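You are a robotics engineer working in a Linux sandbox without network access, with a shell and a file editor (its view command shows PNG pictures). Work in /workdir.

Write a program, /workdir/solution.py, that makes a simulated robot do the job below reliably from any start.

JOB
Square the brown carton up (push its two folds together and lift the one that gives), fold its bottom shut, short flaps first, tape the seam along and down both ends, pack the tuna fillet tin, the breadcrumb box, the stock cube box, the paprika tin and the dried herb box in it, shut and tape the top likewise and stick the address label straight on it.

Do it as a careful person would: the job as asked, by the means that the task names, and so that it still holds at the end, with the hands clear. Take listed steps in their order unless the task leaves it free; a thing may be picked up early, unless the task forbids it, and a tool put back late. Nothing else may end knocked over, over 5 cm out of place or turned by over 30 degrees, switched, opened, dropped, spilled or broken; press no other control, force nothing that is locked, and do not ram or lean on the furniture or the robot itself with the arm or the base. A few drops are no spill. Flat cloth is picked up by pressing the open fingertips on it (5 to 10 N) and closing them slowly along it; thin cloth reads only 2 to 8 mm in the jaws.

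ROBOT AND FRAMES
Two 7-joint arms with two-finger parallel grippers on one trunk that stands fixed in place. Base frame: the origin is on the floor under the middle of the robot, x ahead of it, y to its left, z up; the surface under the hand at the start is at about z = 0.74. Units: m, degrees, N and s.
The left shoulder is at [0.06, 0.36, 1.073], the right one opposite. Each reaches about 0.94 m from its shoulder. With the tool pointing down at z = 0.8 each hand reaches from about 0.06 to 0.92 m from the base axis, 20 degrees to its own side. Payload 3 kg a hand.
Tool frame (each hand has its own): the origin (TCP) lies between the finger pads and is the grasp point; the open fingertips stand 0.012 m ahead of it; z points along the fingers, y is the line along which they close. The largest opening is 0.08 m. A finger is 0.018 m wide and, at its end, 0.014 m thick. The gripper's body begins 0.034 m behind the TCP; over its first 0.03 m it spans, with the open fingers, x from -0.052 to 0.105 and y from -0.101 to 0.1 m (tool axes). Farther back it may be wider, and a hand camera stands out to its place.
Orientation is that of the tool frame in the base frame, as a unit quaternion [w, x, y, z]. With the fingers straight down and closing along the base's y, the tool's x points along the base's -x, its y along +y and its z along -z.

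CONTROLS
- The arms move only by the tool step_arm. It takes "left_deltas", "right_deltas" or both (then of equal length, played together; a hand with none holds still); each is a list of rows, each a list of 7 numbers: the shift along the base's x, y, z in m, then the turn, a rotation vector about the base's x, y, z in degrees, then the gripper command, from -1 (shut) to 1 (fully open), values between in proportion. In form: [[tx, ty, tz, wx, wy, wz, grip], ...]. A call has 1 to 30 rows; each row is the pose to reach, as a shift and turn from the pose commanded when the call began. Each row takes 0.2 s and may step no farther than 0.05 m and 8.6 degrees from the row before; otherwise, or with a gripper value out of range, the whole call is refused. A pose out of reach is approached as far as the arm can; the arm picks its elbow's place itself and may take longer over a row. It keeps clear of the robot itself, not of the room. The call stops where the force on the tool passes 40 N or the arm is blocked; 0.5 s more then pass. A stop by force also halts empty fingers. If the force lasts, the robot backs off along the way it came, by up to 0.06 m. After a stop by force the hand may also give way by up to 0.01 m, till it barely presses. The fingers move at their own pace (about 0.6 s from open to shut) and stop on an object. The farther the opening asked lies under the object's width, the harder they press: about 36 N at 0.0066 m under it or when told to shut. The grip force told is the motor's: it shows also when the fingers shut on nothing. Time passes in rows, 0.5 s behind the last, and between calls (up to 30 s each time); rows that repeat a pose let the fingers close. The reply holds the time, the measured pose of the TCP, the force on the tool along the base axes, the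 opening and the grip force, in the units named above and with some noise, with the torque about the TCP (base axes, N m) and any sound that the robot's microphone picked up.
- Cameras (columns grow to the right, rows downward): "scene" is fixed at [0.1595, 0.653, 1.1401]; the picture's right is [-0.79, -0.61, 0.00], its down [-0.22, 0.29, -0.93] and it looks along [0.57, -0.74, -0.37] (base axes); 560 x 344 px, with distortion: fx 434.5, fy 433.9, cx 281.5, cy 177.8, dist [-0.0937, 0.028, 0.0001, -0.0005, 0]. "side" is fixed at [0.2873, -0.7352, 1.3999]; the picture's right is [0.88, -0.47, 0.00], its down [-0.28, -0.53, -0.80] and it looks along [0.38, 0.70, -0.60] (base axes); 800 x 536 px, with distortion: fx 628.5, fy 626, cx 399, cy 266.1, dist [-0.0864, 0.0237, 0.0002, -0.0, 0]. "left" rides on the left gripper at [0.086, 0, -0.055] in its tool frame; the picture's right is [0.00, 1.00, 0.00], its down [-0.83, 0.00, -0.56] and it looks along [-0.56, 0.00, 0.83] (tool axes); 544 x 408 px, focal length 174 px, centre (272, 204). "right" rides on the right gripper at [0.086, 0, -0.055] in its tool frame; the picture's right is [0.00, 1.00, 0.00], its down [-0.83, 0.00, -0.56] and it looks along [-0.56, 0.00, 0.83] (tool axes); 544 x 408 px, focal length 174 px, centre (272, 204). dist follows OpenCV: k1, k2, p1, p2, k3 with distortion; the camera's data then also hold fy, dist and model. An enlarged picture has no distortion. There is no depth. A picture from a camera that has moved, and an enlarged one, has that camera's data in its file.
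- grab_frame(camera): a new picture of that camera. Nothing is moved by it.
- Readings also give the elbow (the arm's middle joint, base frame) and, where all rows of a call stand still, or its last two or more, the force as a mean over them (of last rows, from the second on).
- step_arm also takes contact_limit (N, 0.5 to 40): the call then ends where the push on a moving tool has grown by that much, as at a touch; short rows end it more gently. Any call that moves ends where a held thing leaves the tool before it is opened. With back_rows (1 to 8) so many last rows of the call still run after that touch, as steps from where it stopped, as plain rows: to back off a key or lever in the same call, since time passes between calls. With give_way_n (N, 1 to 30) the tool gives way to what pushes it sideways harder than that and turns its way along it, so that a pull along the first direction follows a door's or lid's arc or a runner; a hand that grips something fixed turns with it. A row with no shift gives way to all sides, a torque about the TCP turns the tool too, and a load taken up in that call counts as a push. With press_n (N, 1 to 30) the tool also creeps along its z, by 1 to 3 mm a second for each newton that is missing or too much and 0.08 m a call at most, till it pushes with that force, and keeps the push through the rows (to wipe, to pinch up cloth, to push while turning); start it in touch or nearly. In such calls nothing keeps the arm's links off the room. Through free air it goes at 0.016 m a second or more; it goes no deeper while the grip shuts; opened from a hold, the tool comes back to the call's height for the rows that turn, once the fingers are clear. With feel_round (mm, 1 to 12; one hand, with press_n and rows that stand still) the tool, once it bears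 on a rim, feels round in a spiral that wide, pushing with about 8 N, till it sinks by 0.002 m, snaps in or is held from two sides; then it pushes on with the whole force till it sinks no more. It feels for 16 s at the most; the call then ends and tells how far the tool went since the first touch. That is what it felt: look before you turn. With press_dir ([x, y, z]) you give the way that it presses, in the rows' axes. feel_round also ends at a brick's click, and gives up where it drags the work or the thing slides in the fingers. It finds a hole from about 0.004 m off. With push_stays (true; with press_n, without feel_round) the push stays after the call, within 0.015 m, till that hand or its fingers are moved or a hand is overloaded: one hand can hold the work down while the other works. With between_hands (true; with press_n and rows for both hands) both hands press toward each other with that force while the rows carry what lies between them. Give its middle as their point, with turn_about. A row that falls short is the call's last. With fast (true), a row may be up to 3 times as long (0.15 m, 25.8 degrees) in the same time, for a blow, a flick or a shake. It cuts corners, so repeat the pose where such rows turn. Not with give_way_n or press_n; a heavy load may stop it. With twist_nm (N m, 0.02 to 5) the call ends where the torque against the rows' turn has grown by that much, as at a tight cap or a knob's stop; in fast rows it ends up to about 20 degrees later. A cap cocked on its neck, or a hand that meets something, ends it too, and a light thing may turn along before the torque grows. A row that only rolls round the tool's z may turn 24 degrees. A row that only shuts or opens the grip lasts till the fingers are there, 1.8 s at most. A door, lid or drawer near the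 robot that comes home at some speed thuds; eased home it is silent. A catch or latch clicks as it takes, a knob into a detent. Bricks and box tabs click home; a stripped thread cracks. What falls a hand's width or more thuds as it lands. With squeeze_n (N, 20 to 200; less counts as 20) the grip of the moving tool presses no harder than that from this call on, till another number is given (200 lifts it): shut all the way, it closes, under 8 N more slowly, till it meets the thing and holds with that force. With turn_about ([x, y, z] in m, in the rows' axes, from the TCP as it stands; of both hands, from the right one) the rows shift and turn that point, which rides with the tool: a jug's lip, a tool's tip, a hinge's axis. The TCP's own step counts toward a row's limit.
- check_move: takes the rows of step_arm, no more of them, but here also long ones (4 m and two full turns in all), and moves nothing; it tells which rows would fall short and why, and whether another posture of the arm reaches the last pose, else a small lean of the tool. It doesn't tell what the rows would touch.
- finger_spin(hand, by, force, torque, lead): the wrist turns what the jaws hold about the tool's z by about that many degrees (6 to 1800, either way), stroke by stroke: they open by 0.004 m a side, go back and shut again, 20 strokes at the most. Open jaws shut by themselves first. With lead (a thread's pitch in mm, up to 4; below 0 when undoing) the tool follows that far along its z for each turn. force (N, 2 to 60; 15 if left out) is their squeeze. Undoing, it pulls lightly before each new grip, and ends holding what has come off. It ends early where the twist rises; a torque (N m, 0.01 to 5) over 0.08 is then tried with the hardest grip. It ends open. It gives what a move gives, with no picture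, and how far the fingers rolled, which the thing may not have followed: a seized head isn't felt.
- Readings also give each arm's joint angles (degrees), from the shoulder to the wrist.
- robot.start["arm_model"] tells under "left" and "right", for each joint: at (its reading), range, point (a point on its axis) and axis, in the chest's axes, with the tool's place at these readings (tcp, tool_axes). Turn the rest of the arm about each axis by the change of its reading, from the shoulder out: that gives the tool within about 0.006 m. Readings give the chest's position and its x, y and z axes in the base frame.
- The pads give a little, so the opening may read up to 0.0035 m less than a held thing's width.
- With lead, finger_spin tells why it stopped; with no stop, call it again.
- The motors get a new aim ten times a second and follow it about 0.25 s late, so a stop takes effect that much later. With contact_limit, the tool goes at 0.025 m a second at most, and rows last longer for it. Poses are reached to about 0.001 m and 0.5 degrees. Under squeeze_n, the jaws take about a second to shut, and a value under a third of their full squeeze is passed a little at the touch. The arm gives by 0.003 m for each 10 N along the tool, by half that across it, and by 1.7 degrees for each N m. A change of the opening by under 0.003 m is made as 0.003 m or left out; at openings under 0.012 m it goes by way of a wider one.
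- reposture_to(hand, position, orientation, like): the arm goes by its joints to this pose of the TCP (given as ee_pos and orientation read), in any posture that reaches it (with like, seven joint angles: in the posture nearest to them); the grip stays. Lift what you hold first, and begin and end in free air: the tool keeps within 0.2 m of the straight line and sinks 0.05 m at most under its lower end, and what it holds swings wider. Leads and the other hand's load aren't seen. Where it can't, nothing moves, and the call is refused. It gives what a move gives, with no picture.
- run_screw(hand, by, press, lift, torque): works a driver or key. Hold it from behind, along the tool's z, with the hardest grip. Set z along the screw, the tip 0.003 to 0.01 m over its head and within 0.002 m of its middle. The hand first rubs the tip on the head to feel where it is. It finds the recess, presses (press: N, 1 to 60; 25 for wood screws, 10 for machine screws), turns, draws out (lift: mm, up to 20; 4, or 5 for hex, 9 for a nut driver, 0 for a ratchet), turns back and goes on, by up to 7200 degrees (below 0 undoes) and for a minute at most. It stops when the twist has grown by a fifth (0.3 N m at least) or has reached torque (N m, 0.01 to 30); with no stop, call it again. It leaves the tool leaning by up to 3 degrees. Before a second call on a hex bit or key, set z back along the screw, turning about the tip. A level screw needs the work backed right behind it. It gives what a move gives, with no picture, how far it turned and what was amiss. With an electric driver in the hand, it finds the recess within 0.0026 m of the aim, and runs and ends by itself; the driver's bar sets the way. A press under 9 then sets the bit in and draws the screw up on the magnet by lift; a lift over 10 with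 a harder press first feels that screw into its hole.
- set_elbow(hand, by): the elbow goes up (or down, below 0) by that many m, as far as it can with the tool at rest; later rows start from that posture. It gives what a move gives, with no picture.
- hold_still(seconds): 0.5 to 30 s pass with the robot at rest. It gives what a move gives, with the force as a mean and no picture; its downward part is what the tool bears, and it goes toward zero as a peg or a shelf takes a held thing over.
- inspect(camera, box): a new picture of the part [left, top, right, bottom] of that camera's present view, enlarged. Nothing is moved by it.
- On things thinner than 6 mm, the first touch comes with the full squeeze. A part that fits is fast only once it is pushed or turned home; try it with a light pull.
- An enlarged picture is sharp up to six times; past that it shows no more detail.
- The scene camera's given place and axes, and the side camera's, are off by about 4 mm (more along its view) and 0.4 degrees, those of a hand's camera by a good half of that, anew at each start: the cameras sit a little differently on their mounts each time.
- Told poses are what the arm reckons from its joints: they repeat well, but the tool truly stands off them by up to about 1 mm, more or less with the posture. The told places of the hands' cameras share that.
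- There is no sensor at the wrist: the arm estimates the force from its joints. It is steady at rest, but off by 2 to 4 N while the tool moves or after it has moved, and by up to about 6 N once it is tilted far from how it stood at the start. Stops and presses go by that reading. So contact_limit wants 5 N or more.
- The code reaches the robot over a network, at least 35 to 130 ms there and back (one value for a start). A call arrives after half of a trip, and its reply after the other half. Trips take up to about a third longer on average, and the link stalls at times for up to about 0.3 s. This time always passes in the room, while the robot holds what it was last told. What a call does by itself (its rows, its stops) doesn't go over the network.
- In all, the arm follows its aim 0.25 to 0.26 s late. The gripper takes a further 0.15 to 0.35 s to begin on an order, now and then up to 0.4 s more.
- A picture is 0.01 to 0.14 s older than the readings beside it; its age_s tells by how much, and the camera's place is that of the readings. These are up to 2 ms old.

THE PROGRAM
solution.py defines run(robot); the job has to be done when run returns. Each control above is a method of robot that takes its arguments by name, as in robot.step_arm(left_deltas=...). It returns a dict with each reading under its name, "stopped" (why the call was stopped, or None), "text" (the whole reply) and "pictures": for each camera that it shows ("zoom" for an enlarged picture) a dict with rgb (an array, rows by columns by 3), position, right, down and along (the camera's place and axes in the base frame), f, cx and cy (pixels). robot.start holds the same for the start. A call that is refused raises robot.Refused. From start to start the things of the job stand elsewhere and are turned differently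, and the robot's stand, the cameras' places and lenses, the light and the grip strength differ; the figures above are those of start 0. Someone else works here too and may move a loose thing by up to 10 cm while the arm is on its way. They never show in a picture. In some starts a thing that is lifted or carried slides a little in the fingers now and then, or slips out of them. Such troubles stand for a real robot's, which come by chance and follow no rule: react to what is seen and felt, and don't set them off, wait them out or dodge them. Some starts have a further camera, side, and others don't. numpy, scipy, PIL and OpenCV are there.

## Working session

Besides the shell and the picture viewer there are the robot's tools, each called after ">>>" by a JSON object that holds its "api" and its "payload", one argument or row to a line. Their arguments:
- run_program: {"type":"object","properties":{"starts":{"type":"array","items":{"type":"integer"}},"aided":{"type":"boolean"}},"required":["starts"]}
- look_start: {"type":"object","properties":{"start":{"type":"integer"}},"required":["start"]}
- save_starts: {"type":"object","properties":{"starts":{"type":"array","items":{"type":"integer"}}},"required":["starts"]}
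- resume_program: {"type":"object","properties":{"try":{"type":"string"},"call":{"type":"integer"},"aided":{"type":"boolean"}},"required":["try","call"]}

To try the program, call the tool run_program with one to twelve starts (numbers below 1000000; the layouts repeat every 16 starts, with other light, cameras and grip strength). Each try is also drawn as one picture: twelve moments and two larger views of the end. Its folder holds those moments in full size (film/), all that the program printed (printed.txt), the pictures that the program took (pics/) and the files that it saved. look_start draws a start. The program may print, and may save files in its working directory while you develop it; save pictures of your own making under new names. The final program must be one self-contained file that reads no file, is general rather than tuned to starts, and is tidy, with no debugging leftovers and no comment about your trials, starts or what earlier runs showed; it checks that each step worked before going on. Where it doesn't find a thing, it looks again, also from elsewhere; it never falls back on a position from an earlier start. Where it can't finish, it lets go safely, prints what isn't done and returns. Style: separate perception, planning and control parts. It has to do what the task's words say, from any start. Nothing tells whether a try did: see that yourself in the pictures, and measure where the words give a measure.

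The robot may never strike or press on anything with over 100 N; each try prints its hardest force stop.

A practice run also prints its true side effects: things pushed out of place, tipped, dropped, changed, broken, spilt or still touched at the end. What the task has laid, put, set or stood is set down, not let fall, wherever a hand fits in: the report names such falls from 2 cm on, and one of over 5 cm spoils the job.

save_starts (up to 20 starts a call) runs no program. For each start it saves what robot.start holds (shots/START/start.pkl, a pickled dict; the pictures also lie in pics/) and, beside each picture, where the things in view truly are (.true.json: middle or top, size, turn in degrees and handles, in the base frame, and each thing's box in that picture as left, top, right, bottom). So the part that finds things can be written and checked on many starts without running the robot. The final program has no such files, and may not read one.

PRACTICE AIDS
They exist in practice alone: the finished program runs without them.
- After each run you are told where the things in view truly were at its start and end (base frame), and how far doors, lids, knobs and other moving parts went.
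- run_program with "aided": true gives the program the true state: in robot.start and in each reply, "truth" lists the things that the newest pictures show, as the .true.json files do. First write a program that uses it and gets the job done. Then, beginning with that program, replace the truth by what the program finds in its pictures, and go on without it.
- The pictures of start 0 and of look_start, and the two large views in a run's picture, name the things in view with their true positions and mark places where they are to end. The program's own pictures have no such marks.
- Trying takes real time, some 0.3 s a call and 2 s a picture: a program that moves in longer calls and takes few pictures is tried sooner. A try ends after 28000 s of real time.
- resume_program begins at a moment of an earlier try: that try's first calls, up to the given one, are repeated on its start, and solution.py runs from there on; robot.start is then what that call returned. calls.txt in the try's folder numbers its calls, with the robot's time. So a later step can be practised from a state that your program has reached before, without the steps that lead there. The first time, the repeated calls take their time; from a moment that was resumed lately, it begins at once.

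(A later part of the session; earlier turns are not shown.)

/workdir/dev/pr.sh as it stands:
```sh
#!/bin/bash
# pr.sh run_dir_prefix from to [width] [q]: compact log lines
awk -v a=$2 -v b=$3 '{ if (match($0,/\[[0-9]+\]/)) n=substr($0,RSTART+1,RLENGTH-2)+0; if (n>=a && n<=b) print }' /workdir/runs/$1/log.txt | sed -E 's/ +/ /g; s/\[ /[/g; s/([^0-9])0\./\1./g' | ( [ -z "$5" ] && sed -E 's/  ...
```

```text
truly, parts that move: brown carton left bottom flap turns from 90 (shut) to 0 (open) degrees: 0 at the start, 0 to 120.3 on the way, 89.7 at the end; brown carton front bottom flap turns from 90 (shut) to 0 (open) degrees: 0 at the start, -88.6 to 90.3 on the way, 90 at the end; brown carton left wall turns from 90 (shut) to 0 (open) degrees: 2 at the start, 2 to 135 on the way, 89.9 at the end; brown carton back bottom flap turns from 90 (shut) to 0 (open) degrees: 0 at the start, -87.9 to 90.3 on the way, 90 at the end; brown carton right bottom flap turns from 90 (shut) to 0 (open) degrees: -0 at the start, -0 to 120.2 on the way, 89.7 at the end; brown carton left top flap turns from 90 (shut) to 0 (open) degrees: 0 at the start, 0 to 118.7 on the way, 90 at the end; brown carton front top flap turns from 90 (shut) to 0 (open) degrees: 0 at the start, -162.5 to 90.3 on the way, 90.3 at the end; brown carton back wall turns from 90 (shut) to 0 (open) degrees: 178 at the start, 45 to 178 on the way, 90.1 at the end
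[123] Trying again: the tape does not take.
[169] Trying again: the tape does not take.
[401] Trying again: the fingers land on something.
[524] Trying again: the tape does not take.
[570] Trying again: the tape does not take.
[701] FINISHED 701 real 2237

start 163: the program ran to its end; ended at 1070 s after 585 calls; force stops 0; side effects: none; picture: runs/111_start163/film.png
truly, at the start (base frame, m): brown carton middle [0.683, -0.232, 0.744], turned -100.0 degrees; tuna fillet tin middle [0.588, 0.155, 0.753], turned 34.0 degrees; brown carton inside top [0.644, -0.225, 0.82], turned -100.0 degrees; breadcrumb box middle [0.712, 0.149, 0.756], turned -67.0 degrees; stock cube box middle [0.562, 0.043, 0.752], turned -84.0 degrees; paprika tin middle [0.717, 0.021, 0.755], turned -124.0 degrees; dried herb box middle [0.882, -0.127, 0.754], turned -59.0 degrees; address label middle [0.85, 0.066, 0.815], turned -77.0 degrees; slim hot pepper tuna can middle [0.605, 0.263, 0.768], turned -65.0 degrees; slim sweet corn tuna can middle [0.688, 0.263, 0.768], turned -65.0 degrees; slim sweet corn tuna can middle [0.605, 0.345, 0.768], turned -125.0 degrees; slim sweet pepper tuna can middle [0.688, 0.345, 0.768], turned -45.0 degrees; slim sweet pepper tuna can middle [0.771, 0.263, 0.768], turned -125.0 degrees; brown carton back bottom flap middle [0.575, -0.365, 0.753], turned to 0.0 degrees (shut 90.0, open 0.0); slim hot pepper tuna can middle [0.771, 0.345, 0.768], turned -45.0 degrees; brown carton right bottom flap middle [0.572, -0.401, 0.746], turned to -0.0 degrees (shut 90.0, open 0.0)
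truly, at the end (base frame, m): brown carton middle [0.62, -0.176, 0.863], turned 166.0 degrees; tuna fillet tin middle [0.588, 0.155, 0.753], turned 34.0 degrees; brown carton inside top [0.601, -0.251, 0.903], turned 166.0 degrees; breadcrumb box middle [0.712, 0.149, 0.756], turned -67.0 degrees; stock cube box middle [0.562, 0.043, 0.752], turned -84.0 degrees; paprika tin middle [0.717, 0.021, 0.755], turned -124.0 degrees; dried herb box middle [0.882, -0.127, 0.754], turned -59.0 degrees; address label middle [0.85, 0.066, 0.815], turned -77.0 degrees; stepped side middle [0.735, 0.51, 0.835], turned 0.0 degrees; red tape gun middle [0.768, -0.637, 0.769], turned 19.0 degrees; stepped side middle [0.735, 0.465, 0.835], turned 0.0 degrees; brown carton back bottom flap middle [0.59, -0.296, 0.932], turned to 52.3 degrees (shut 90.0, open 0.0); brown carton back wall middle [0.583, -0.325, 0.863], turned to 90.1 degrees (shut 90.0, open 0.0); red plug middle [0.576, -0.775, 0.746], turned -90.0 degrees; header sign middle [0.735, 0.42, 0.778], turned -180.0 degrees; panel rest middle [0.735, 0.465, 0.75], turned -90.0 degrees
truly, parts that move: brown carton back bottom flap turns from 90 (shut) to 0 (open) degrees: 0 at the start, -86.5 to 90.3 on the way, 52.3 at the end; brown carton right bottom flap turns from 90 (shut) to 0 (open) degrees: -0 at the start, -0 to 118.8 on the way, 87.1 at the end; brown carton back wall turns from 90 (shut) to 0 (open) degrees: 178 at the start, 45 to 178 on the way, 90.1 at the end; brown carton front bottom flap turns from 90 (shut) to 0 (open) degrees: 0 at the start, -89.1 to 90.3 on the way, 52.3 at the end; brown carton left bottom flap turns from 90 (shut) to 0 (open) degrees: 0 at the start, 0 to 118.5 on the way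, 87.1 at the end; brown carton right wall turns from 90 (shut) to 0 (open) degrees: 2 at the start, 2 to 135 on the way, 89.9 at the end; brown carton left wall turns from 90 (shut) to 0 (open) degrees: 2 at the start, 2 to 92.4 on the way, 89.9 at the end; brown carton right top flap turns from 90 (shut) to 0 (open) degrees: -0 at the start, -0 to -0 on the way, -0 at the end
[135] Trying again: the tape does not take.
[182] Trying again: the tape does not take.
[229] Trying again: the tape does not take.
[255] Could not shut and tape the bottom: the tape does not cover the seam and both ends.
[302] Trying again: the tape does not take.
[349] Trying again: the tape does not take.
[396] Trying again: the tape does not take.
[420] Could not shut and tape the bottom: the tape does not cover the seam and both ends.
[467] Trying again: the tape does not take.
[514] Trying again: the tape does not take.
[561] Trying again: the tape does not take.
[584] Could not shut and tape the bottom: the tape does not cover the seam and both ends.

start 164: the program ran to its end; ended at 1038 s after 559 calls; force stops 0; side effects: none; picture: runs/111_start164/film.png
truly, at the start (base frame, m): brown carton middle [0.693, -0.178, 0.744], turned -62.0 degrees; tuna fillet tin middle [0.589, 0.153, 0.753], turned 93.0 degrees; brown carton inside top [0.658, -0.196, 0.82], turned -62.0 degrees; breadcrumb box middle [0.671, 0.191, 0.756], turned -101.0 degrees; stock cube box middle [0.557, 0.036, 0.752], turned -88.0 degrees; paprika tin middle [0.644, 0.052, 0.755], turned -87.0 degrees; dried herb box middle [0.724, 0.049, 0.753], turned -106.0 degrees; address label middle [0.852, 0.086, 0.815], turned -68.0 degrees; brown carton front bottom flap middle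 [0.619, -0.217, 0.744], turned to 0.0 degrees (shut 90.0, open 0.0); brown carton left bottom flap middle [0.606, -0.184, 0.75], turned to 0.0 degrees (shut 90.0, open 0.0); brown carton back bottom flap middle [0.69, -0.349, 0.753], turned to 0.0 degrees (shut 90.0, open 0.0); brown carton right bottom flap middle [0.71, -0.379, 0.746], turned to -0.0 degrees (shut 90.0, open 0.0); brown carton left wall middle [0.677, -0.147, 0.75], turned to 2.0 degrees (shut 90.0, open 0.0); brown carton back wall middle [0.764, -0.31, 0.753], turned to 178.0 degrees (shut 90.0, open 0.0); slim hot pepper tuna can middle [0.605, 0.313, 0.768], turned -65.0 degrees; brown carton right wall middle [0.78, -0.341, 0.746], turned to 2.0 degrees (shut 90.0, open 0.0)
truly, at the end (base frame, m): brown carton middle [0.634, -0.126, 0.863], turned 167.0 degrees; tuna fillet tin middle [0.589, 0.153, 0.753], turned 93.0 degrees; brown carton inside top [0.616, -0.201, 0.903], turned 167.0 degrees; breadcrumb box middle [0.671, 0.191, 0.756], turned -101.0 degrees; stock cube box middle [0.557, 0.036, 0.752], turned -88.0 degrees; paprika tin middle [0.644, 0.052, 0.755], turned -87.0 degrees; dried herb box middle [0.724, 0.049, 0.753], turned -106.0 degrees; address label middle [0.852, 0.086, 0.815], turned -68.0 degrees; stepped side middle [0.735, 0.56, 0.835], turned 0.0 degrees; stepped side middle [0.735, 0.515, 0.835], turned 0.0 degrees; red tape gun middle [0.732, -0.566, 0.769], turned 18.0 degrees; header sign middle [0.735, 0.47, 0.778], turned -180.0 degrees; red plug middle [0.575, -0.725, 0.746], turned -90.0 degrees; panel rest middle [0.735, 0.515, 0.75], turned -90.0 degrees; video lamp middle [0.815, -0.785, 0.842], turned -90.0 degrees; red lead middle [0.678, -0.795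, 0.743]
truly, parts that move: brown carton front bottom flap turns from 90 (shut) to 0 (open) degrees: 0 at the start, -88.9 to 90.3 on the way, 52.4 at the end; brown carton left bottom flap turns from 90 (shut) to 0 (open) degrees: 0 at the start, 0 to 120.3 on the way, 87.3 at the end; brown carton back bottom flap turns from 90 (shut) to 0 (open) degrees: 0 at the start, -87.6 to 90.3 on the way, 52.4 at the end; brown carton right bottom flap turns from 90 (shut) to 0 (open) degrees: -0 at the start, -0 to 119.7 on the way, 87.3 at the end; brown carton left wall turns from 90 (shut) to 0 (open) degrees: 2 at the start, 2 to 90.7 on the way, 89.7 at the end; brown carton back wall turns from 90 (shut) to 0 (open) degrees: 178 at the start, 45 to 178 on the way, 90.3 at the end; brown carton right wall turns from 90 (shut) to 0 (open) degrees: 2 at the start, 2 to 135 on the way, 89.7 at the end; brown carton left top flap turns from 90 (shut) to 0 (open) degrees: 0 at the start, 0 to 0 on the way, 0 at the end
[129] Trying again: the tape does not take.
[176] Trying again: the tape does not take.
[223] Trying again: the tape does not take.
[246] Could not shut and tape the bottom: the tape does not cover the seam and both ends.
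[293] Trying again: the tape does not take.
[340] Trying again: the tape does not take.
[387] Trying again: the tape does not take.
[410] Could not shut and tape the bottom: the tape does not cover the seam and both ends.
[457] Trying again: the tape does not take.
[487] Trying again: the tape gun has slipped.
[534] Trying again: the tape does not take.
[558] Could not shut and tape the bottom: the tape does not cover the seam and both ends.

start 165: the program ran to its end; ended at 1179 s after 525 calls; force stops 0; side effects: none; picture: runs/111_start165/film.png
truly, at the start (base frame, m): brown carton middle [0.621, -0.209, 0.744], turned -83.0 degrees; tuna fillet tin middle [0.585, 0.136, 0.753], turned -82.0 degrees; brown carton inside top [0.582, -0.214, 0.82], turned -83.0 degrees; breadcrumb box middle [0.678, 0.098, 0.756], turned -71.0 degrees; stock cube box middle [0.554, 0.001, 0.752], turned 50.0 degrees; paprika tin middle [0.643, -0.012, 0.755], turned 77.0 degrees; dried herb box middle [0.71, -0.005, 0.753], turned -88.0 degrees; address label middle [0.796, 0.097, 0.815], turned -109.0 degrees; slim hot pepper tuna can middle [0.605, 0.263, 0.768], turned -65.0 degrees; brown carton front bottom flap middle [0.538, -0.22, 0.744], turned to 0.0 degrees (shut 90.0, open 0.0); brown carton left bottom flap middle [0.537, -0.184, 0.75], turned to 0.0 degrees (shut 90.0, open 0.0); brown carton back bottom flap middle [0.557, -0.368, 0.753], turned to 0.0 degrees (shut 90.0, open 0.0); slim sweet corn tuna can middle [0.688, 0.263, 0.768], turned -65.0 degrees; brown carton left wall middle [0.616, -0.174, 0.75], turned to 2.0 degrees (shut 90.0, open 0.0); brown carton right bottom flap middle [0.566, -0.403, 0.746], turned to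 -0.0 degrees (shut 90.0, open 0.0); brown carton back wall middle [0.64, -0.357, 0.753], turned to 178.0 degrees (shut 90.0, open 0.0)
truly, at the end (base frame, m): brown carton middle [0.641, -0.223, 0.789], turned 0.0 degrees; tuna fillet tin middle [0.69, -0.301, 0.763], turned 1.0 degrees; brown carton inside top [0.642, -0.3, 0.75], turned 0.0 degrees; breadcrumb box middle [0.586, -0.301, 0.765], turned 1.0 degrees; stock cube box middle [0.639, -0.353, 0.759], turned 0.0 degrees; paprika tin middle [0.643, -0.31, 0.794], turned 91.0 degrees; dried herb box middle [0.639, -0.25, 0.758], turned -180.0 degrees; address label middle [0.796, 0.097, 0.815], turned -109.0 degrees; red tape gun middle [0.566, -0.479, 0.812], turned -104.0 degrees; stepped side middle [0.735, 0.51, 0.835], turned 0.0 degrees; stepped side middle [0.735, 0.465, 0.835], turned 0.0 degrees; brown carton back top flap middle [0.637, -0.349, 0.861], turned to 46.6 degrees (shut 90.0, open 0.0); header sign middle [0.735, 0.42, 0.778], turned -180.0 degrees; red plug middle [0.575, -0.775, 0.746], turned -90.0 degrees; panel rest middle [0.735, 0.465, 0.75], turned -90.0 degrees; brown carton back wall middle [0.637, -0.377, 0.789], turned to 88.1 degrees (shut 90.0, open 0.0)
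truly, parts that move: brown carton front bottom flap turns from 90 (shut) to 0 (open) degrees: 0 at the start, -89.1 to 90.3 on the way, 90 at the end; brown carton left bottom flap turns from 90 (shut) to 0 (open) degrees: 0 at the start, 0 to 120.4 on the way, 89.7 at the end; brown carton back bottom flap turns from 90 (shut) to 0 (open) degrees: 0 at the start, -87.6 to 90.3 on the way, 90 at the end; brown carton left wall turns from 90 (shut) to 0 (open) degrees: 2 at the start, 2 to 92 on the way, 91.9 at the end; brown carton right bottom flap turns from 90 (shut) to 0 (open) degrees: -0 at the start, -0 to 120.2 on the way, 89.7 at the end; brown carton back wall turns from 90 (shut) to 0 (open) degrees: 178 at the start, 45 to 178 on the way, 88.1 at the end; brown carton right wall turns from 90 (shut) to 0 (open) degrees: 2 at the start, 2 to 135 on the way, 91.9 at the end; brown carton back top flap turns from 90 (shut) to 0 (open) degrees: 0 at the start, -161.9 to 90.3 on the way, 46.6 at the end
[249] Trying again: stopped in row 5 (right hand): the held thing left the tool; the commanded pose is now the measured one.
[260] Trying again: the fingers land on something.
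[282] Trying again: stopped in row 5 (right hand): the held thing left the tool; the commanded pose is now the measured one.
[422] Trying again: stopped in row 1 (right hand): the held thing left the tool; the commanded pose is now the measured one.
[453] Could not shut and tape the top: the tape gun cannot be grasped.
[489] Could not shut and tape the top: the tape gun cannot be grasped.
[523] Could not shut and tape the top: the tape gun cannot be grasped.

start 166: the program ran to its end; ended at 1331 s after 680 calls; force stops 0; side effects: none; picture: runs/111_start166/film.png
truly, at the start (base frame, m): brown carton middle [0.659, -0.235, 0.744], turned -106.0 degrees; tuna fillet tin middle [0.569, 0.104, 0.753], turned -80.0 degrees; brown carton inside top [0.621, -0.224, 0.82], turned -106.0 degrees; breadcrumb box middle [0.697, 0.166, 0.756], turned -19.0 degrees; stock cube box middle [0.537, -0.009, 0.752], turned -64.0 degrees; paprika tin middle [0.761, -0.068, 0.757], turned -178.0 degrees; dried herb box middle [0.68, 0.047, 0.753], turned 168.0 degrees; address label middle [0.83, 0.069, 0.815], turned -78.0 degrees; slim hot pepper tuna can middle [0.605, 0.263, 0.768], turned -65.0 degrees; slim sweet corn tuna can middle [0.688, 0.263, 0.768], turned -65.0 degrees; slim sweet pepper tuna can middle [0.771, 0.263, 0.768], turned -125.0 degrees; brown carton back wall middle [0.619, -0.379, 0.753], turned to 178.0 degrees (shut 90.0, open 0.0); slim sweet corn tuna can middle [0.605, 0.345, 0.768], turned -125.0 degrees; slim sweet pepper tuna can middle [0.688, 0.345, 0.768], turned -45.0 degrees; brown carton back bottom flap middle [0.538, -0.356, 0.753], turned to 0.0 degrees (shut 90.0, open 0.0); brown carton back top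 flap middle [0.699, -0.401, 0.753], turned to 0.0 degrees (shut 90.0, open 0.0)
truly, at the end (base frame, m): brown carton middle [0.633, -0.228, 0.789], turned -1.0 degrees; tuna fillet tin middle [0.684, -0.305, 0.763], turned -1.0 degrees; brown carton inside top [0.631, -0.305, 0.75], turned -1.0 degrees; breadcrumb box middle [0.574, -0.303, 0.765], turned 178.0 degrees; stock cube box middle [0.63, -0.355, 0.757], turned -2.0 degrees; paprika tin middle [0.636, -0.313, 0.794], turned -92.0 degrees; dried herb box middle [0.632, -0.253, 0.758], turned 179.0 degrees; address label middle [0.635, -0.276, 0.837], turned -91.0 degrees; brown carton back top flap middle [0.631, -0.344, 0.835], turned to 90.0 degrees (shut 90.0, open 0.0); brown carton front top flap middle [0.632, -0.266, 0.835], turned to 90.3 degrees (shut 90.0, open 0.0); brown carton right top flap middle [0.705, -0.306, 0.831], turned to 90.0 degrees (shut 90.0, open 0.0); brown carton left top flap middle [0.558, -0.303, 0.831], turned to 90.0 degrees (shut 90.0, open 0.0); brown carton back wall middle [0.631, -0.382, 0.789], turned to 90.3 degrees (shut 90.0, open 0.0); brown carton right wall middle [0.744, -0.307, 0.789], turned to 89.7 degrees (shut 90.0, open 0.0); brown carton left wall middle [0.52, -0.303, 0.789], turned to 89.7 degrees (shut 90.0, open 0.0); brown carton back bottom flap middle [0.631, -0.344, 0.744], turned to 90.0 degrees (shut 90.0, open 0.0)
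truly, parts that move: brown carton back wall turns from 90 (shut) to 0 (open) degrees: 178 at the start, 45 to 178 on the way, 90.3 at the end; brown carton back bottom flap turns from 90 (shut) to 0 (open) degrees: 0 at the start, -87.2 to 90.3 on the way, 90 at the end; brown carton back top flap turns from 90 (shut) to 0 (open) degrees: 0 at the start, -161.4 to 90.3 on the way, 90 at the end; brown carton front bottom flap turns from 90 (shut) to 0 (open) degrees: 0 at the start, -88.4 to 90.3 on the way, 90 at the end; brown carton left wall turns from 90 (shut) to 0 (open) degrees: 2 at the start, 2 to 89.8 on the way, 89.7 at the end; brown carton left bottom flap turns from 90 (shut) to 0 (open) degrees: 0 at the start, 0 to 118.4 on the way, 89.7 at the end; brown carton right wall turns from 90 (shut) to 0 (open) degrees: 2 at the start, 2 to 135 on the way, 89.7 at the end; brown carton right top flap turns from 90 (shut) to 0 (open) degrees: -0 at the start, -0 to 118.4 on the way, 90 at the end
[430] Trying again: the tape does not take.
[476] Trying again: the tape does not take.
[522] Trying again: the tape does not take.
[549] Could not shut and tape the top: the tape does not cover the seam and both ends.
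[680] FINISHED 680 real 2145

start 167: the program ran to its end; ended at 1250 s after 578 calls; force stops 0; side effects: none; picture: runs/111_start167/film.png
truly, at the start (base frame, m): brown carton middle [0.701, -0.222, 0.744], turned -92.0 degrees; tuna fillet tin middle [0.568, 0.157, 0.753], turned -89.0 degrees; brown carton inside top [0.661, -0.22, 0.82], turned -92.0 degrees; breadcrumb box middle [0.674, 0.133, 0.756], turned -71.0 degrees; stock cube box middle [0.582, 0.056, 0.752], turned -86.0 degrees; paprika tin middle [0.662, 0.029, 0.755], turned -92.0 degrees; dried herb box middle [0.76, -0.009, 0.753], turned -92.0 degrees; address label middle [0.853, 0.043, 0.815], turned -111.0 degrees; slim hot pepper tuna can middle [0.605, 0.263, 0.768], turned -65.0 degrees; brown carton front bottom flap middle [0.617, -0.219, 0.744], turned to 0.0 degrees (shut 90.0, open 0.0); brown carton left bottom flap middle [0.622, -0.184, 0.75], turned to 0.0 degrees (shut 90.0, open 0.0); brown carton back bottom flap middle [0.612, -0.368, 0.753], turned to 0.0 degrees (shut 90.0, open 0.0); slim sweet corn tuna can middle [0.605, 0.345, 0.768], turned -125.0 degrees; slim sweet corn tuna can middle [0.688, 0.263, 0.768], turned -65.0 degrees; brown carton right bottom flap middle [0.614, -0.404, 0.746], turned to -0.0 degrees (shut 90.0, open 0.0); brown carton left wall middle [0.702, -0.187, 0.75], turned to 2.0 degrees (shut 90.0, open 0.0)
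truly, at the end (base frame, m): brown carton middle [0.638, -0.213, 0.789], turned 0.0 degrees; tuna fillet tin middle [0.691, -0.29, 0.763], turned 0.0 degrees; brown carton inside top [0.638, -0.29, 0.75], turned 0.0 degrees; breadcrumb box middle [0.58, -0.291, 0.765], turned -179.0 degrees; stock cube box middle [0.635, -0.341, 0.757], turned 0.0 degrees; paprika tin middle [0.64, -0.3, 0.794], turned -90.0 degrees; dried herb box middle [0.635, -0.237, 0.763], turned 1.0 degrees; address label middle [0.639, -0.261, 0.837], turned -89.0 degrees; brown carton back top flap middle [0.633, -0.329, 0.835], turned to 90.0 degrees (shut 90.0, open 0.0); brown carton front top flap middle [0.638, -0.252, 0.835], turned to 90.3 degrees (shut 90.0, open 0.0); brown carton right top flap middle [0.709, -0.288, 0.831], turned to 89.9 degrees (shut 90.0, open 0.0); brown carton left top flap middle [0.562, -0.292, 0.831], turned to 89.9 degrees (shut 90.0, open 0.0); brown carton back wall middle [0.633, -0.367, 0.789], turned to 87.9 degrees (shut 90.0, open 0.0); brown carton right wall middle [0.747, -0.289, 0.789], turned to 92.1 degrees (shut 90.0, open 0.0); brown carton left wall middle [0.524, -0.291, 0.789], turned to 92.1 degrees (shut 90.0, open 0.0); brown carton back bottom flap middle [0.633, -0.329, 0.744], turned to 90.0 degrees (shut 90.0, open 0.0)
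truly, parts that move: brown carton front bottom flap turns from 90 (shut) to 0 (open) degrees: 0 at the start, -88.7 to 90.3 on the way, 90 at the end; brown carton left bottom flap turns from 90 (shut) to 0 (open) degrees: 0 at the start, 0 to 119.2 on the way, 89.7 at the end; brown carton back bottom flap turns from 90 (shut) to 0 (open) degrees: 0 at the start, -86.9 to 90.3 on the way, 90 at the end; brown carton right bottom flap turns from 90 (shut) to 0 (open) degrees: -0 at the start, -0 to 120 on the way, 89.7 at the end; brown carton left wall turns from 90 (shut) to 0 (open) degrees: 2 at the start, 2 to 92.4 on the way, 92.1 at the end; brown carton back wall turns from 90 (shut) to 0 (open) degrees: 178 at the start, 45.4 to 178 on the way, 87.9 at the end; brown carton right wall turns from 90 (shut) to 0 (open) degrees: 2 at the start, 2 to 134.6 on the way, 92.1 at the end; brown carton right top flap turns from 90 (shut) to 0 (open) degrees: -0 at the start, -0 to 119.1 on the way, 89.9 at the end
[102] Trying again: stopped in row 6 (right hand): the held thing left the tool; the commanded pose is now the measured one.
[230] Trying again: the fingers land on something.
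[274] Trying again: stopped in row 12 (right hand): the held thing left the tool; the commanded pose is now the measured one.
[401] Trying again: stopped in row 23 (left hand): the held thing left the tool; the commanded pose is now the measured one.
[578] FINISHED 578 real 1807

start 168: the program ran to its end; ended at 1592 s after 852 calls; force stops 0; side effects: none; picture: runs/111_start168/film.png
truly, at the start (base frame, m): brown carton middle [0.636, -0.11, 0.744], turned -80.0 degrees; tuna fillet tin middle [0.563, 0.253, 0.753], turned -81.0 degrees; brown carton inside top [0.597, -0.117, 0.82], turned -80.0 degrees; breadcrumb box middle [0.673, 0.251, 0.756], turned 54.0 degrees; stock cube box middle [0.57, 0.125, 0.752], turned -85.0 degrees; paprika tin middle [0.658, 0.085, 0.755], turned -112.0 degrees; dried herb box middle [0.812, 0.249, 0.753], turned 90.0 degrees; address label middle [0.833, 0.127, 0.815], turned -109.0 degrees; slim hot pepper tuna can middle [0.605, 0.363, 0.768], turned -65.0 degrees; brown carton back wall middle [0.661, -0.258, 0.753], turned to 178.0 degrees (shut 90.0, open 0.0); brown carton back top flap middle [0.743, -0.244, 0.753], turned to 0.0 degrees (shut 90.0, open 0.0); brown carton right wall middle [0.666, -0.293, 0.746], turned to 2.0 degrees (shut 90.0, open 0.0); brown carton back bottom flap middle [0.578, -0.272, 0.753], turned to 0.0 degrees (shut 90.0, open 0.0); brown carton right top flap middle [0.745, -0.28, 0.746], turned to -0.0 degrees (shut 90.0, open 0.0); slim sweet corn tuna can middle [0.605, 0.445, 0.768], turned -125.0 degrees; brown carton right bottom flap middle [0.588, -0.306, 0.746], turned to -0.0 degrees (shut 90.0, open 0.0)
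truly, at the end (base frame, m): brown carton middle [0.636, -0.106, 0.789], turned 2.0 degrees; tuna fillet tin middle [0.694, -0.182, 0.763], turned -178.0 degrees; brown carton inside top [0.638, -0.183, 0.75], turned 2.0 degrees; breadcrumb box middle [0.584, -0.185, 0.765], turned -179.0 degrees; stock cube box middle [0.64, -0.237, 0.757], turned 1.0 degrees; paprika tin middle [0.644, -0.193, 0.794], turned -89.0 degrees; dried herb box middle [0.637, -0.134, 0.758], turned -178.0 degrees; address label middle [0.833, 0.127, 0.815], turned -109.0 degrees; stepped side middle [0.735, 0.61, 0.835], turned 0.0 degrees; stepped side middle [0.735, 0.565, 0.835], turned 0.0 degrees; header sign middle [0.735, 0.52, 0.778], turned -180.0 degrees; red plug middle [0.576, -0.675, 0.746], turned -90.0 degrees; video lamp middle [0.815, -0.735, 0.842], turned -90.0 degrees; panel rest middle [0.735, 0.565, 0.75], turned -90.0 degrees; slim sweet corn tuna can middle [0.605, 0.445, 0.768], turned -125.0 degrees; slim sweet pepper tuna can middle [0.688, 0.445, 0.768], turned -45.0 degrees
truly, parts that move: brown carton back wall turns from 90 (shut) to 0 (open) degrees: 178 at the start, 45 to 178 on the way, 89.4 at the end; brown carton back top flap turns from 90 (shut) to 0 (open) degrees: 0 at the start, -163.8 to 90.3 on the way, 90 at the end; brown carton right wall turns from 90 (shut) to 0 (open) degrees: 2 at the start, 2 to 135 on the way, 90.6 at the end; brown carton back bottom flap turns from 90 (shut) to 0 (open) degrees: 0 at the start, -87.6 to 90.3 on the way, 90 at the end; brown carton right top flap turns from 90 (shut) to 0 (open) degrees: -0 at the start, -0 to 120.7 on the way, 90 at the end; brown carton right bottom flap turns from 90 (shut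) to 0 (open) degrees: -0 at the start, -0 to 119.4 on the way, 89.7 at the end; brown carton front bottom flap turns from 90 (shut) to 0 (open) degrees: 0 at the start, -89.2 to 90.3 on the way, 90 at the end; brown carton left wall turns from 90 (shut) to 0 (open) degrees: 2 at the start, 2 to 90.7 on the way, 90.6 at the end
[123] Trying again: the tape does not take.
[170] Trying again: the tape does not take.
[217] Trying again: the tape does not take.
[243] Could not shut and tape the bottom: the tape does not cover the seam and both ends.
[613] Could not shut and tape the top: the tape does not cover the seam and both ends.
[730] Could not shut and tape the top: the tape does not cover the seam and both ends.
[850] Could not shut and tape the top: the tape does not cover the seam and both ends.

start 169: the program ran to its end; ended at 999 s after 491 calls; force stops 0; side effects: none; picture: runs/111_start169/film.png
truly, at the start (base frame, m): brown carton middle [0.653, -0.238, 0.744], turned -65.0 degrees; tuna fillet tin middle [0.6, 0.126, 0.753], turned -72.0 degrees; brown carton inside top [0.617, -0.254, 0.82], turned -65.0 degrees; breadcrumb box middle [0.714, 0.103, 0.756], turned -109.0 degrees; stock cube box middle [0.562, 0.006, 0.752], turned 157.0 degrees; paprika tin middle [0.642, -0.015, 0.755], turned -99.0 degrees; dried herb box middle [0.723, -0.014, 0.753], turned 32.0 degrees; address label middle [0.858, 0.052, 0.815], turned -102.0 degrees; brown carton front bottom flap middle [0.577, -0.273, 0.744], turned to 0.0 degrees (shut 90.0, open 0.0); brown carton left bottom flap middle [0.565, -0.239, 0.75], turned to 0.0 degrees (shut 90.0, open 0.0); brown carton back bottom flap middle [0.639, -0.409, 0.753],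 turned to 0.0 degrees (shut 90.0, open 0.0); brown carton left wall middle [0.638, -0.206, 0.75], turned to 2.0 degrees (shut 90.0, open 0.0); brown carton back wall middle [0.715, -0.374, 0.753], turned to 178.0 degrees (shut 90.0, open 0.0); brown carton right bottom flap middle [0.658, -0.439, 0.746], turned to -0.0 degrees (shut 90.0, open 0.0); slim hot pepper tuna can middle [0.605, 0.263, 0.768], turned -65.0 degrees; slim sweet corn tuna can middle [0.688, 0.263, 0.768], turned -65.0 degrees
truly, at the end (base frame, m): brown carton middle [0.637, -0.215, 0.789], turned 1.0 degrees; tuna fillet tin middle [0.69, -0.292, 0.763], turned -179.0 degrees; brown carton inside top [0.638, -0.292, 0.75], turned 1.0 degrees; breadcrumb box middle [0.587, -0.292, 0.766], turned 0.0 degrees; stock cube box middle [0.636, -0.343, 0.757], turned -179.0 degrees; paprika tin middle [0.644, -0.302, 0.793], turned -89.0 degrees; dried herb box middle [0.636, -0.241, 0.758], turned 1.0 degrees; address label middle [0.636, -0.262, 0.837], turned -90.0 degrees; brown carton back top flap middle [0.634, -0.33, 0.835], turned to 90.0 degrees (shut 90.0, open 0.0); brown carton front top flap middle [0.637, -0.253, 0.835], turned to 90.3 degrees (shut 90.0, open 0.0); brown carton right top flap middle [0.709, -0.29, 0.831], turned to 90.0 degrees (shut 90.0, open 0.0); brown carton left top flap middle [0.562, -0.294, 0.831], turned to 90.0 degrees (shut 90.0, open 0.0); brown carton back wall middle [0.634, -0.369, 0.789], turned to 88.1 degrees (shut 90.0, open 0.0); brown carton right wall middle [0.747, -0.29, 0.789], turned to 91.9 degrees (shut 90.0, open 0.0); brown carton left wall middle [0.524, -0.293, 0.789], turned to 91.9 degrees (shut 90.0, open 0.0); brown carton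 back bottom flap middle [0.634, -0.33, 0.744], turned to 90.0 degrees (shut 90.0, open 0.0)
truly, parts that move: brown carton front bottom flap turns from 90 (shut) to 0 (open) degrees: 0 at the start, -88.3 to 90.3 on the way, 90 at the end; brown carton left bottom flap turns from 90 (shut) to 0 (open) degrees: 0 at the start, 0 to 119.9 on the way, 89.7 at the end; brown carton back bottom flap turns from 90 (shut) to 0 (open) degrees: 0 at the start, -87.3 to 90.3 on the way, 90 at the end; brown carton left wall turns from 90 (shut) to 0 (open) degrees: 2 at the start, 2 to 135 on the way, 91.9 at the end; brown carton back wall turns from 90 (shut) to 0 (open) degrees: 178 at the start, 45 to 178 on the way, 88.1 at the end; brown carton right bottom flap turns from 90 (shut) to 0 (open) degrees: -0 at the start, -0 to 119.7 on the way, 89.7 at the end; brown carton left top flap turns from 90 (shut) to 0 (open) degrees: 0 at the start, 0 to 119.4 on the way, 90 at the end; brown carton front top flap turns from 90 (shut) to 0 (open) degrees: 0 at the start, -160.2 to 90.3 on the way, 90.3 at the end
[491] FINISHED 491 real 1526

start 170: the program ran to its end; ended at 1054 s after 503 calls; force stops 0; side effects: none; picture: runs/111_start170/film.png
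truly, at the start (base frame, m): brown carton middle [0.698, -0.211, 0.744], turned -55.0 degrees; tuna fillet tin middle [0.602, 0.142, 0.753], turned 106.0 degrees; brown carton inside top [0.666, -0.233, 0.82], turned -55.0 degrees; breadcrumb box middle [0.802, 0.146, 0.756], turned 141.0 degrees; stock cube box middle [0.558, 0.019, 0.752], turned -132.0 degrees; paprika tin middle [0.643, 0.001, 0.755], turned -112.0 degrees; dried herb box middle [0.756, -0.004, 0.753], turned -99.0 degrees; address label middle [0.864, 0.004, 0.815], turned -104.0 degrees; brown carton left bottom flap middle [0.612, -0.228, 0.75], turned to 0.0 degrees (shut 90.0, open 0.0); brown carton front bottom flap middle [0.63, -0.259, 0.744], turned to 0.1 degrees (shut 90.0, open 0.0); brown carton left wall middle [0.678, -0.182, 0.75], turned to 2.0 degrees (shut 90.0, open 0.0); slim hot pepper tuna can middle [0.605, 0.263, 0.768], turned -65.0 degrees; slim sweet corn tuna can middle [0.688, 0.263, 0.768], turned -65.0 degrees; brown carton back bottom flap middle [0.716, -0.381, 0.753], turned to 0.0 degrees (shut 90.0, open 0.0); brown carton right bottom flap middle [0.74, -0.408, 0.746], turned to -0.0 degrees (shut 90.0, open 0.0); slim sweet pepper tuna can middle [0.771, 0.263, 0.768], turned -125.0 degrees
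truly, at the end (base frame, m): brown carton middle [0.634, -0.216, 0.789], turned 1.0 degrees; tuna fillet tin middle [0.69, -0.292, 0.763], turned 1.0 degrees; brown carton inside top [0.636, -0.293, 0.75], turned 1.0 degrees; breadcrumb box middle [0.587, -0.294, 0.766], turned 1.0 degrees; stock cube box middle [0.637, -0.344, 0.757], turned -180.0 degrees; paprika tin middle [0.644, -0.303, 0.793], turned -89.0 degrees; dried herb box middle [0.635, -0.241, 0.758], turned -179.0 degrees; address label middle [0.638, -0.264, 0.837], turned -89.0 degrees; brown carton back top flap middle [0.637, -0.332, 0.835], turned to 90.0 degrees (shut 90.0, open 0.0); brown carton front top flap middle [0.635, -0.254, 0.835], turned to 90.3 degrees (shut 90.0, open 0.0); brown carton right top flap middle [0.71, -0.292, 0.831], turned to 90.0 degrees (shut 90.0, open 0.0); brown carton left top flap middle [0.563, -0.294, 0.831], turned to 89.9 degrees (shut 90.0, open 0.0); brown carton back wall middle [0.638, -0.37, 0.789], turned to 90.3 degrees (shut 90.0, open 0.0); brown carton right wall middle [0.748, -0.291, 0.789], turned to 89.7 degrees (shut 90.0, open 0.0); brown carton left wall middle [0.524, -0.296, 0.789], turned to 89.7 degrees (shut 90.0, open 0.0); brown carton back bottom flap middle [0.637, -0.332, 0.744], turned to 90.0 degrees (shut 90.0, open 0.0)
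truly, parts that move: brown carton left bottom flap turns from 90 (shut) to 0 (open) degrees: 0 at the start, 0 to 119.8 on the way, 89.7 at the end; brown carton front bottom flap turns from 90 (shut) to 0 (open) degrees: 0.1 at the start, -89.3 to 90.3 on the way, 90 at the end; brown carton left wall turns from 90 (shut) to 0 (open) degrees: 2 at the start, 2 to 135 on the way, 89.7 at the end; brown carton back bottom flap turns from 90 (shut) to 0 (open) degrees: 0 at the start, -87.1 to 90.3 on the way, 90 at the end; brown carton right bottom flap turns from 90 (shut) to 0 (open) degrees: -0 at the start, -0 to 120.1 on the way, 89.7 at the end; brown carton left top flap turns from 90 (shut) to 0 (open) degrees: 0 at the start, 0 to 120 on the way, 89.9 at the end; brown carton front top flap turns from 90 (shut) to 0 (open) degrees: 0 at the start, -160.5 to 90.3 on the way, 90.3 at the end; brown carton back wall turns from 90 (shut) to 0 (open) degrees: 178 at the start, 45 to 178 on the way, 90.3 at the end
[223] Trying again: the fingers land on something.
[322] Trying again: stopped in row 5 (left hand): the held thing left the tool; the commanded pose is now the measured one.
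[323] Could not pack the dried herb box: stopped in row 1 (left hand): the held thing left the tool; the commanded pose is now the measured one.
[503] FINISHED 503 real 1557

start 171: the program ran to its end; ended at 360 s after 164 calls; force stops 0; side effects: none; picture: runs/111_start171/film.png
truly, at the start (base frame, m): brown carton middle [0.675, -0.288, 0.744], turned -69.0 degrees; tuna fillet tin middle [0.668, 0.066, 0.753], turned -104.0 degrees; brown carton inside top [0.638, -0.302, 0.82], turned -69.0 degrees; breadcrumb box middle [0.868, 0.083, 0.756], turned -29.0 degrees; stock cube box middle [0.564, -0.014, 0.752], turned -113.0 degrees; paprika tin middle [0.662, -0.07, 0.755], turned -114.0 degrees; dried herb box middle [0.753, -0.055, 0.753], turned -115.0 degrees; address label middle [0.842, -0.043, 0.815], turned -90.0 degrees; brown carton front bottom flap middle [0.596, -0.318, 0.744], turned to 0.0 degrees (shut 90.0, open 0.0); brown carton left bottom flap middle [0.587, -0.284, 0.75], turned to 0.0 degrees (shut 90.0, open 0.0); brown carton back bottom flap middle [0.65, -0.458, 0.753], turned to 0.0 degrees (shut 90.0, open 0.0); brown carton right bottom flap middle [0.666, -0.489, 0.746], turned to -0.0 degrees (shut 90.0, open 0.0); brown carton left wall middle [0.662, -0.255, 0.75], turned to 2.0 degrees (shut 90.0, open 0.0); brown carton back wall middle [0.728, -0.428, 0.753], turned to 178.0 degrees (shut 90.0, open 0.0); slim sweet corn tuna can middle [0.605, 0.295, 0.768], turned -125.0 degrees; brown carton left top flap middle [0.737, -0.226, 0.75], turned to 0.0 degrees (shut 90.0, open 0.0)
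truly, at the end (base frame, m): brown carton middle [0.615, -0.244, 0.863], turned -178.0 degrees; tuna fillet tin middle [0.668, 0.066, 0.753], turned -104.0 degrees; brown carton inside top [0.618, -0.321, 0.903], turned -178.0 degrees; breadcrumb box middle [0.868, 0.083, 0.756], turned -29.0 degrees; stock cube box middle [0.564, -0.014, 0.752], turned -113.0 degrees; paprika tin middle [0.662, -0.07, 0.755], turned -114.0 degrees; dried herb box middle [0.753, -0.055, 0.753], turned -115.0 degrees; address label middle [0.842, -0.043, 0.815], turned -90.0 degrees; brown carton back bottom flap middle [0.62, -0.368, 0.932], turned to 52.4 degrees (shut 90.0, open 0.0); red tape gun middle [0.572, -0.489, 0.829], turned -56.0 degrees; brown carton back wall middle [0.621, -0.398, 0.863], turned to 90.1 degrees (shut 90.0, open 0.0); stepped side middle [0.735, 0.46, 0.835], turned 0.0 degrees; brown carton left bottom flap middle [0.692, -0.319, 0.907], turned to 87.1 degrees (shut 90.0, open 0.0); brown carton right bottom flap middle [0.544, -0.324, 0.907], turned to 87.1 degrees (shut 90.0, open 0.0); stepped side middle [0.735, 0.415, 0.835], turned 0.0 degrees; brown carton back top flap middle [0.621, -0.398, 0.78], turned to -0.7 degrees (shut 90.0, open 0.0)
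truly, parts that move: brown carton front bottom flap turns from 90 (shut) to 0 (open) degrees: 0 at the start, -88.5 to 90.3 on the way, 52.4 at the end; brown carton left bottom flap turns from 90 (shut) to 0 (open) degrees: 0 at the start, 0 to 119.2 on the way, 87.1 at the end; brown carton back bottom flap turns from 90 (shut) to 0 (open) degrees: 0 at the start, -87.1 to 90.3 on the way, 52.4 at the end; brown carton right bottom flap turns from 90 (shut) to 0 (open) degrees: -0 at the start, -0 to 121 on the way, 87.1 at the end; brown carton left wall turns from 90 (shut) to 0 (open) degrees: 2 at the start, 2 to 135 on the way, 89.9 at the end; brown carton back wall turns from 90 (shut) to 0 (open) degrees: 178 at the start, 45 to 178 on the way, 90.1 at the end; brown carton left top flap turns from 90 (shut) to 0 (open) degrees: 0 at the start, 0 to 0 on the way, 0 at the end; brown carton front top flap turns from 90 (shut) to 0 (open) degrees: 0 at the start, -1.2 to 3.8 on the way, 1.7 at the end
[112] Trying again: the tape gun has slipped.
[133] Could not shut and tape the bottom: the tape gun is not to be seen.
[148] Could not shut and tape the bottom: the tape gun is not to be seen.
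[162] Could not shut and tape the bottom: the tape gun is not to be seen.
```

```bash
cd /workdir; dev/pr.sh 111_start161 86 126 150; diff <(sed -n '/def lay_tape/,/turning over/p' src_bak_097/e_job.py) <(sed -n '/def lay_tape/,/turning over/p' src/e_job.py)
```

```text
 [86] fold_long_flap R p[.685 -.342 .928] F[-1 -4 6] o60 g0 
 [87] shut_long_flaps R p[.686 -.341 .925] F[-3 -4 11] o60 g0 
 [88] shut_long_flaps L p[.567 -.31 .928] F[1 2 1] o60 g1 
 [89] shut_long_flaps L p[.567 -.31 .924] F[0 3 6] o60 g0 
 [90] shut_long_flaps R p[.688 -.498 1.02 ] F[-1 -1 0] o60 g0 
 [91] locate R p[.645 -.482 1.097] F[0 -1 0] o80 g0 
 [92] locate R p[.639 -.479 1.11 ] F[0 0 0] o80 g0 
 LOCATE [93] seen (.6345,-.3127) yaw 1.6 skew 91.2 flaps [90 90 90 89] s.92 | true None
 [94] search R p[.66 -.609 1.05 ] F[-1 -1 0] o80 g0 
 find_gun [95] Gun(hub=array([.738, -.624, .79 ]), yaw=np.float64(13.412783872279558))
 [96] take_gun R p[.663 -.667 .922] F[-1 -1 -1] o50 g0 
 find_gun [97] Gun(hub=array([.738, -.623, .79 ]), yaw=np.float64(13.626997063383953))
 [98] take_gun R p[.672 -.665 .816] F[0 0 1] o50 g0 
 [99] take_gun R p[.673 -.664 .772] F[-1 -2 1] o50 g0 
 [100] take_gun R p[.672 -.664 .771] F[-3 0 2] o22 g33 
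 [101] take_gun R p[.672 -.664 .796] F[0 1 -3] o22 g34 
 [102] lay_tape R p[.609 -.507 .951] F[-2 0 -4] o22 g33 
 [103] lay_tape R p[.635 -.476 .956] F[-3 -1 -4] o22 g33 
 find_seat [104] [.24 -.001 . ]
 [105] lay_tape R p[.798 -.31 1.049] F[-2 -2 -3] o22 g33 
 find_seat [106] [.225 -.001 . ]
 [107] roll R p[.79 -.311 1.04 ] F[-1 -1 -4] o22 g33 
 [108] roll R p[.782 -.311 1.041] F[0 -2 -4] o22 g33 
 [109] roll R p[.781 -.311 1.04 ] F[-1 -2 -4] o22 g33 
 [110] roll R p[.778 -.311 1.041] F[-1 -1 -4] o22 g33 
 [111] roll R p[.777 -.311 1.04 ] F[2 0 -4] o22 g33 
 [112] roll R p[.775 -.311 1.041] F[2 -1 -4] o22 g33 
 [113] roll R p[.773 -.311 1.042] F[4 0 -5] o22 g33 
 [114] roll R p[.772 -.311 1.042] F[4 0 -5] o22 g33 
 [115] roll R p[.77 -.311 1.042] F[4 -1 -5] o22 g32 
 [116] roll R p[.768 -.312 1.042] F[4 -1 -5] o22 g33 
 [117] roll R p[.766 -.312 1.042] F[5 -1 -4] o22 g33 
 [118] roll R p[.766 -.312 1.042] F[5 -2 -4] o23 g33 
 [119] roll R p[.766 -.312 1.042] F[5 -2 -4] o24 g33 
 [120] roll R p[.766 -.312 1.042] F[4 -1 -3] o25 g33 
 [121] roll R p[.766 -.312 1.042] F[5 -2 -2] o26 g33 
 [122] roll R p[.767 -.312 1.042] F[6 -3 -4] o27 g33 
 [123] roll R p[.766 -.312 1.042] F[6 -2 -4] o29 g33 
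Trying again: the tape does not take.
 find_seat [124] [. . .064]
 [125] skim R p[.728 -.444 1.107] F[-2 -1 -5] o22 g33 
 find_seat [126] [-1.226 -.003 .005]
8,12c8,12
<         self.roll((END + 0.022, -0.04, 5), step=GENTLE)
<         along, _, _ = self.start_strip((END + 0.014, -0.04, 5), (-1, 0, 0), 0.022)
<         self.roll((along, -0.04, 5), (along, -0.027, 5))
<         if not self.roll((along, -0.009, 5)):
<             along, _, _ = self.start_strip((along - 0.001, -0.009, 5), (-1, 0, 0), 0.008)
---
>         self.roll((END + 0.022, -TAB, 5), step=GENTLE)
>         along, _, _, twist = self.start_strip((END + 0.014, -TAB, 5, 0), (-1, 0), 0.02)
>         for height in (-0.028, -0.009):
>             if not self.roll((along, height, 5, twist)):
>                 along, _, _, twist = self.start_strip((along - 0.001, height, 5, twist), (-1, 0), 0.004)
16c16
<         place = self.start_strip((END - 0.012, 0.015, 25), (0, -1, 0), 0.022)
---
>         place = self.start_strip((END - 0.012, 0.015, 25, 0), (0, -1), 0.022)
23c23
<         _, height, _ = self.roll_along_top(place, 0.004 - END, 50)
---
>         height = self.roll_along_top(place, 0.004 - END, 50)[1]
26,28c26,28
<         along, _, _ = self.start_strip((-END - 0.021, -0.018, 50), (1, 0, 0), 0.024)
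<         if not self.roll((along, -0.012, 50), (along, -0.043, 50)):
<             along, _, _ = self.start_strip((along + 0.001, -0.043, 50), (1, 0, 0), 0.008)
---
>         along, _, _, twist = self.start_strip((-END - 0.021, -0.018, 50, 0), (1, 0), 0.02)
>         if not self.roll((along, -0.012, 50, twist), (along, -TAB, 50, twist)):
>             along, _, _, twist = self.start_strip((along + 0.001, -TAB, 50, twist), (1, 0), 0.004)
30c30
<             self.roll((along, -0.043, lean))
---
>             self.roll((along, -TAB, lean, twist))
33c33
<         self.roll((along - 0.035, -0.043, lean), step=0.01)
---
>         self.roll((along, -TAB, lean), (along - 0.035, -TAB, lean), step=0.01)
```

```bash
cd /workdir && dev/pr.sh 111_start171 88 135 190 | grep -v "^ \[[0-9]*\] \(travel\|park\|back_off\) "; echo ------; dev/pr.sh 111_start165 408 432 190
```

```text
 [88] fold_long_flap L p[.638 -.296 .928] F[1 2 7] o60 g0 
 [89] shut_long_flaps R p[.637 -.519 1.04 ] F[0 1 -1] o80 g0 
 [90] fold_long_flap R p[.679 -.532 1.054] F[-1 -1 -4] o60 g0 
 [91] fold_long_flap R p[.683 -.475 .935] F[1 -2 -2] o60 g0 
 [92] fold_long_flap R p[.681 -.361 .928] F[2 -4 0] o60 g0 
 [93] shut_long_flaps R p[.682 -.36 .925] F[-1 -4 8] o60 g0 
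 [94] shut_long_flaps L p[.563 -.329 .929] F[2 1 3] o60 g1 
 [95] shut_long_flaps L p[.563 -.329 .927] F[1 3 11] o60 g0 
 [96] shut_long_flaps R p[.685 -.518 1.019] F[-2 0 -3] o60 g0 
 [97] locate R p[.641 -.502 1.097] F[1 1 -1] o80 g0 
 [98] locate R p[.634 -.499 1.11 ] F[2 -1 -1] o80 g0 
 LOCATE [99] seen (.6295,-.3327) yaw 1.6 skew 92.1 flaps [90 87 90 90] s.87 | true None
 [100] search R p[.659 -.66 1.05 ] F[2 -1 -2] o80 g0 
 find_gun [101] Gun(hub=array([.803, -.653, .79 ]), yaw=np.float64(16.61439693167548))
 [102] take_gun R p[.73 -.701 .921] F[2 -1 -1] o50 g0 
 find_gun [103] Gun(hub=array([.803, -.652, .79 ]), yaw=np.float64(16.97932014997266))
 [104] take_gun R p[.74 -.698 .816] F[0 0 -3] o50 g0 
 [105] take_gun R p[.741 -.697 .771] F[-2 0 0] o50 g0 
 [106] take_gun R p[.74 -.698 .772] F[2 -2 -1] o22 g38 
 [107] take_gun R p[.74 -.697 .796] F[0 1 -6] o22 g39 
 [108] lay_tape R p[.609 -.534 .947] F[0 -2 -8] o22 g39 
 [109] lay_tape R p[.63 -.496 .956] F[-1 -5 -8] o22 g39 
 find_seat [110] [-.201 -.001 . ]
 [111] lay_tape R p[.793 -.331 1.049] F[1 -1 -9] o22 g39 
 find_seat [112] [. . .07]
Trying again: the tape gun has slipped.
 find_seat [113] [. . .07]
 [114] skim R p[.721 -.462 1.112] F[-1 -2 -8] o22 g38 
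 find_seat [115] [. . .07]
 [116] skim R p[.629 -.496 1.111] F[1 -2 -8] o22 g39 
 find_seat [117] [. . .07]
 [118] skim R p[.629 -.495 1.026] F[-1 -1 -9] o22 g39 
 find_seat [119] [. . .07]
 [120] skim R p[.598 -.505 1.013] F[0 1 -4] o0 g30 stopped in row 11 (right hand): the held thing left the tool; the commanded pose is now th
 [121] put_gun_down R p[.598 -.505 1.013] F[0 1 -4] o50 g0 
 [122] put_gun_down R p[.597 -.505 1.05 ] F[1 1 -1] o50 g0 
 [123] seal L p[.562 -.331 .928] F[3 -2 12] o60 g0 
 [124] locate R p[.629 -.503 1.109] F[-1 0 -2] o80 g0 
 LOCATE [125] seen (.6290,-.3329) yaw 1.4 skew 92.7 flaps [90 90 90 90] s.71 | true None
 [126] search R p[.66 -.661 1.05 ] F[1 0 1] o80 g0 
 find_gun [127] None
 [128] search R p[.66 -.551 1.051] F[-1 0 1] o80 g0 
 find_gun [129] None
 [130] search R p[.66 -.751 1.05 ] F[1 0 1] o80 g0 
 find_gun [131] None
 [132] search R p[.66 -.431 1.05 ] F[2 0 -2] o80 g0 
 find_gun [133] None
Could not shut and tape the bottom: the tape gun is not to be seen.
 [134] let_go L p[.527 -.297 .999] F[1 -2 0] o60 g0 
 [135] let_go L p[.641 .62 1.072] F[1 0 1] o60 g0 
------
 [408] shut_long_flaps L p[.569 -.296 .851] F[1 -2 13] o60 g1 
 [409] shut_long_flaps R p[.688 -.489 .946] F[1 2 1] o60 g0 
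 [410] locate R p[.647 -.472 1.086] F[0 1 -2] o80 g0 
 [411] locate R p[.64 -.469 1.109] F[0 0 -1] o80 g0 
 LOCATE [412] seen (.6407,-.3021) yaw .5 skew 87.8 flaps [90 90 90 90] s.88 | true None
 [413] search R p[.66 -.613 1.05 ] F[2 2 0] o80 g0 
 find_gun [414] Gun(hub=array([.726, -.6 , .79 ]), yaw=np.float64(10.300806755569857))
 [415] take_gun R p[.649 -.64 .921] F[1 -1 0] o50 g0 
 find_gun [416] Gun(hub=array([.729, -.598, .79 ]), yaw=np.float64(10.369030882441926))
 [417] take_gun R p[.661 -.637 .816] F[0 0 -2] o50 g0 
 [418] take_gun R p[.661 -.637 .771] F[2 1 -1] o50 g0 
 [419] take_gun R p[.66 -.637 .771] F[2 1 -1] o22 g32 
 [420] take_gun R p[.661 -.636 .795] F[1 0 -6] o22 g32 
 [421] lay_tape R p[.61 -.495 .955] F[0 0 -2] o16 g0 
 [422] lay_tape R p[.61 -.495 .953] F[1 1 -1] o0 g25 stopped in row 1 (right hand): the held thing left the tool; the commanded pose is now the
Trying again: stopped in row 1 (right hand): the held thing left the tool; the commanded pose is now the measured one.
 [423] put_gun_down R p[.61 -.495 .953] F[1 1 -1] o50 g0 
 [424] put_gun_down R p[.611 -.495 1.05 ] F[1 3 0] o50 g0 
 [425] seal L p[.569 -.297 .851] F[-2 1 12] o60 g0 
 [426] locate R p[.64 -.472 1.109] F[0 0 -1] o80 g0 
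 LOCATE [427] seen (.6404,-.3023) yaw .6 skew 87.9 flaps [90 90 90 90] s.84 | true None
 [428] search R p[.66 -.612 1.05 ] F[-1 1 0] o80 g0 
 find_gun [429] Gun(hub=array([.574, -.504, .79 ]), yaw=np.float64(-93.8420776237915))
 [430] take_gun R p[.554 -.419 .921] F[0 0 1] o50 g0 
 find_gun [431] None
 [432] search R p[.659 -.612 1.05 ] F[0 1 -1] o80 g0 
```

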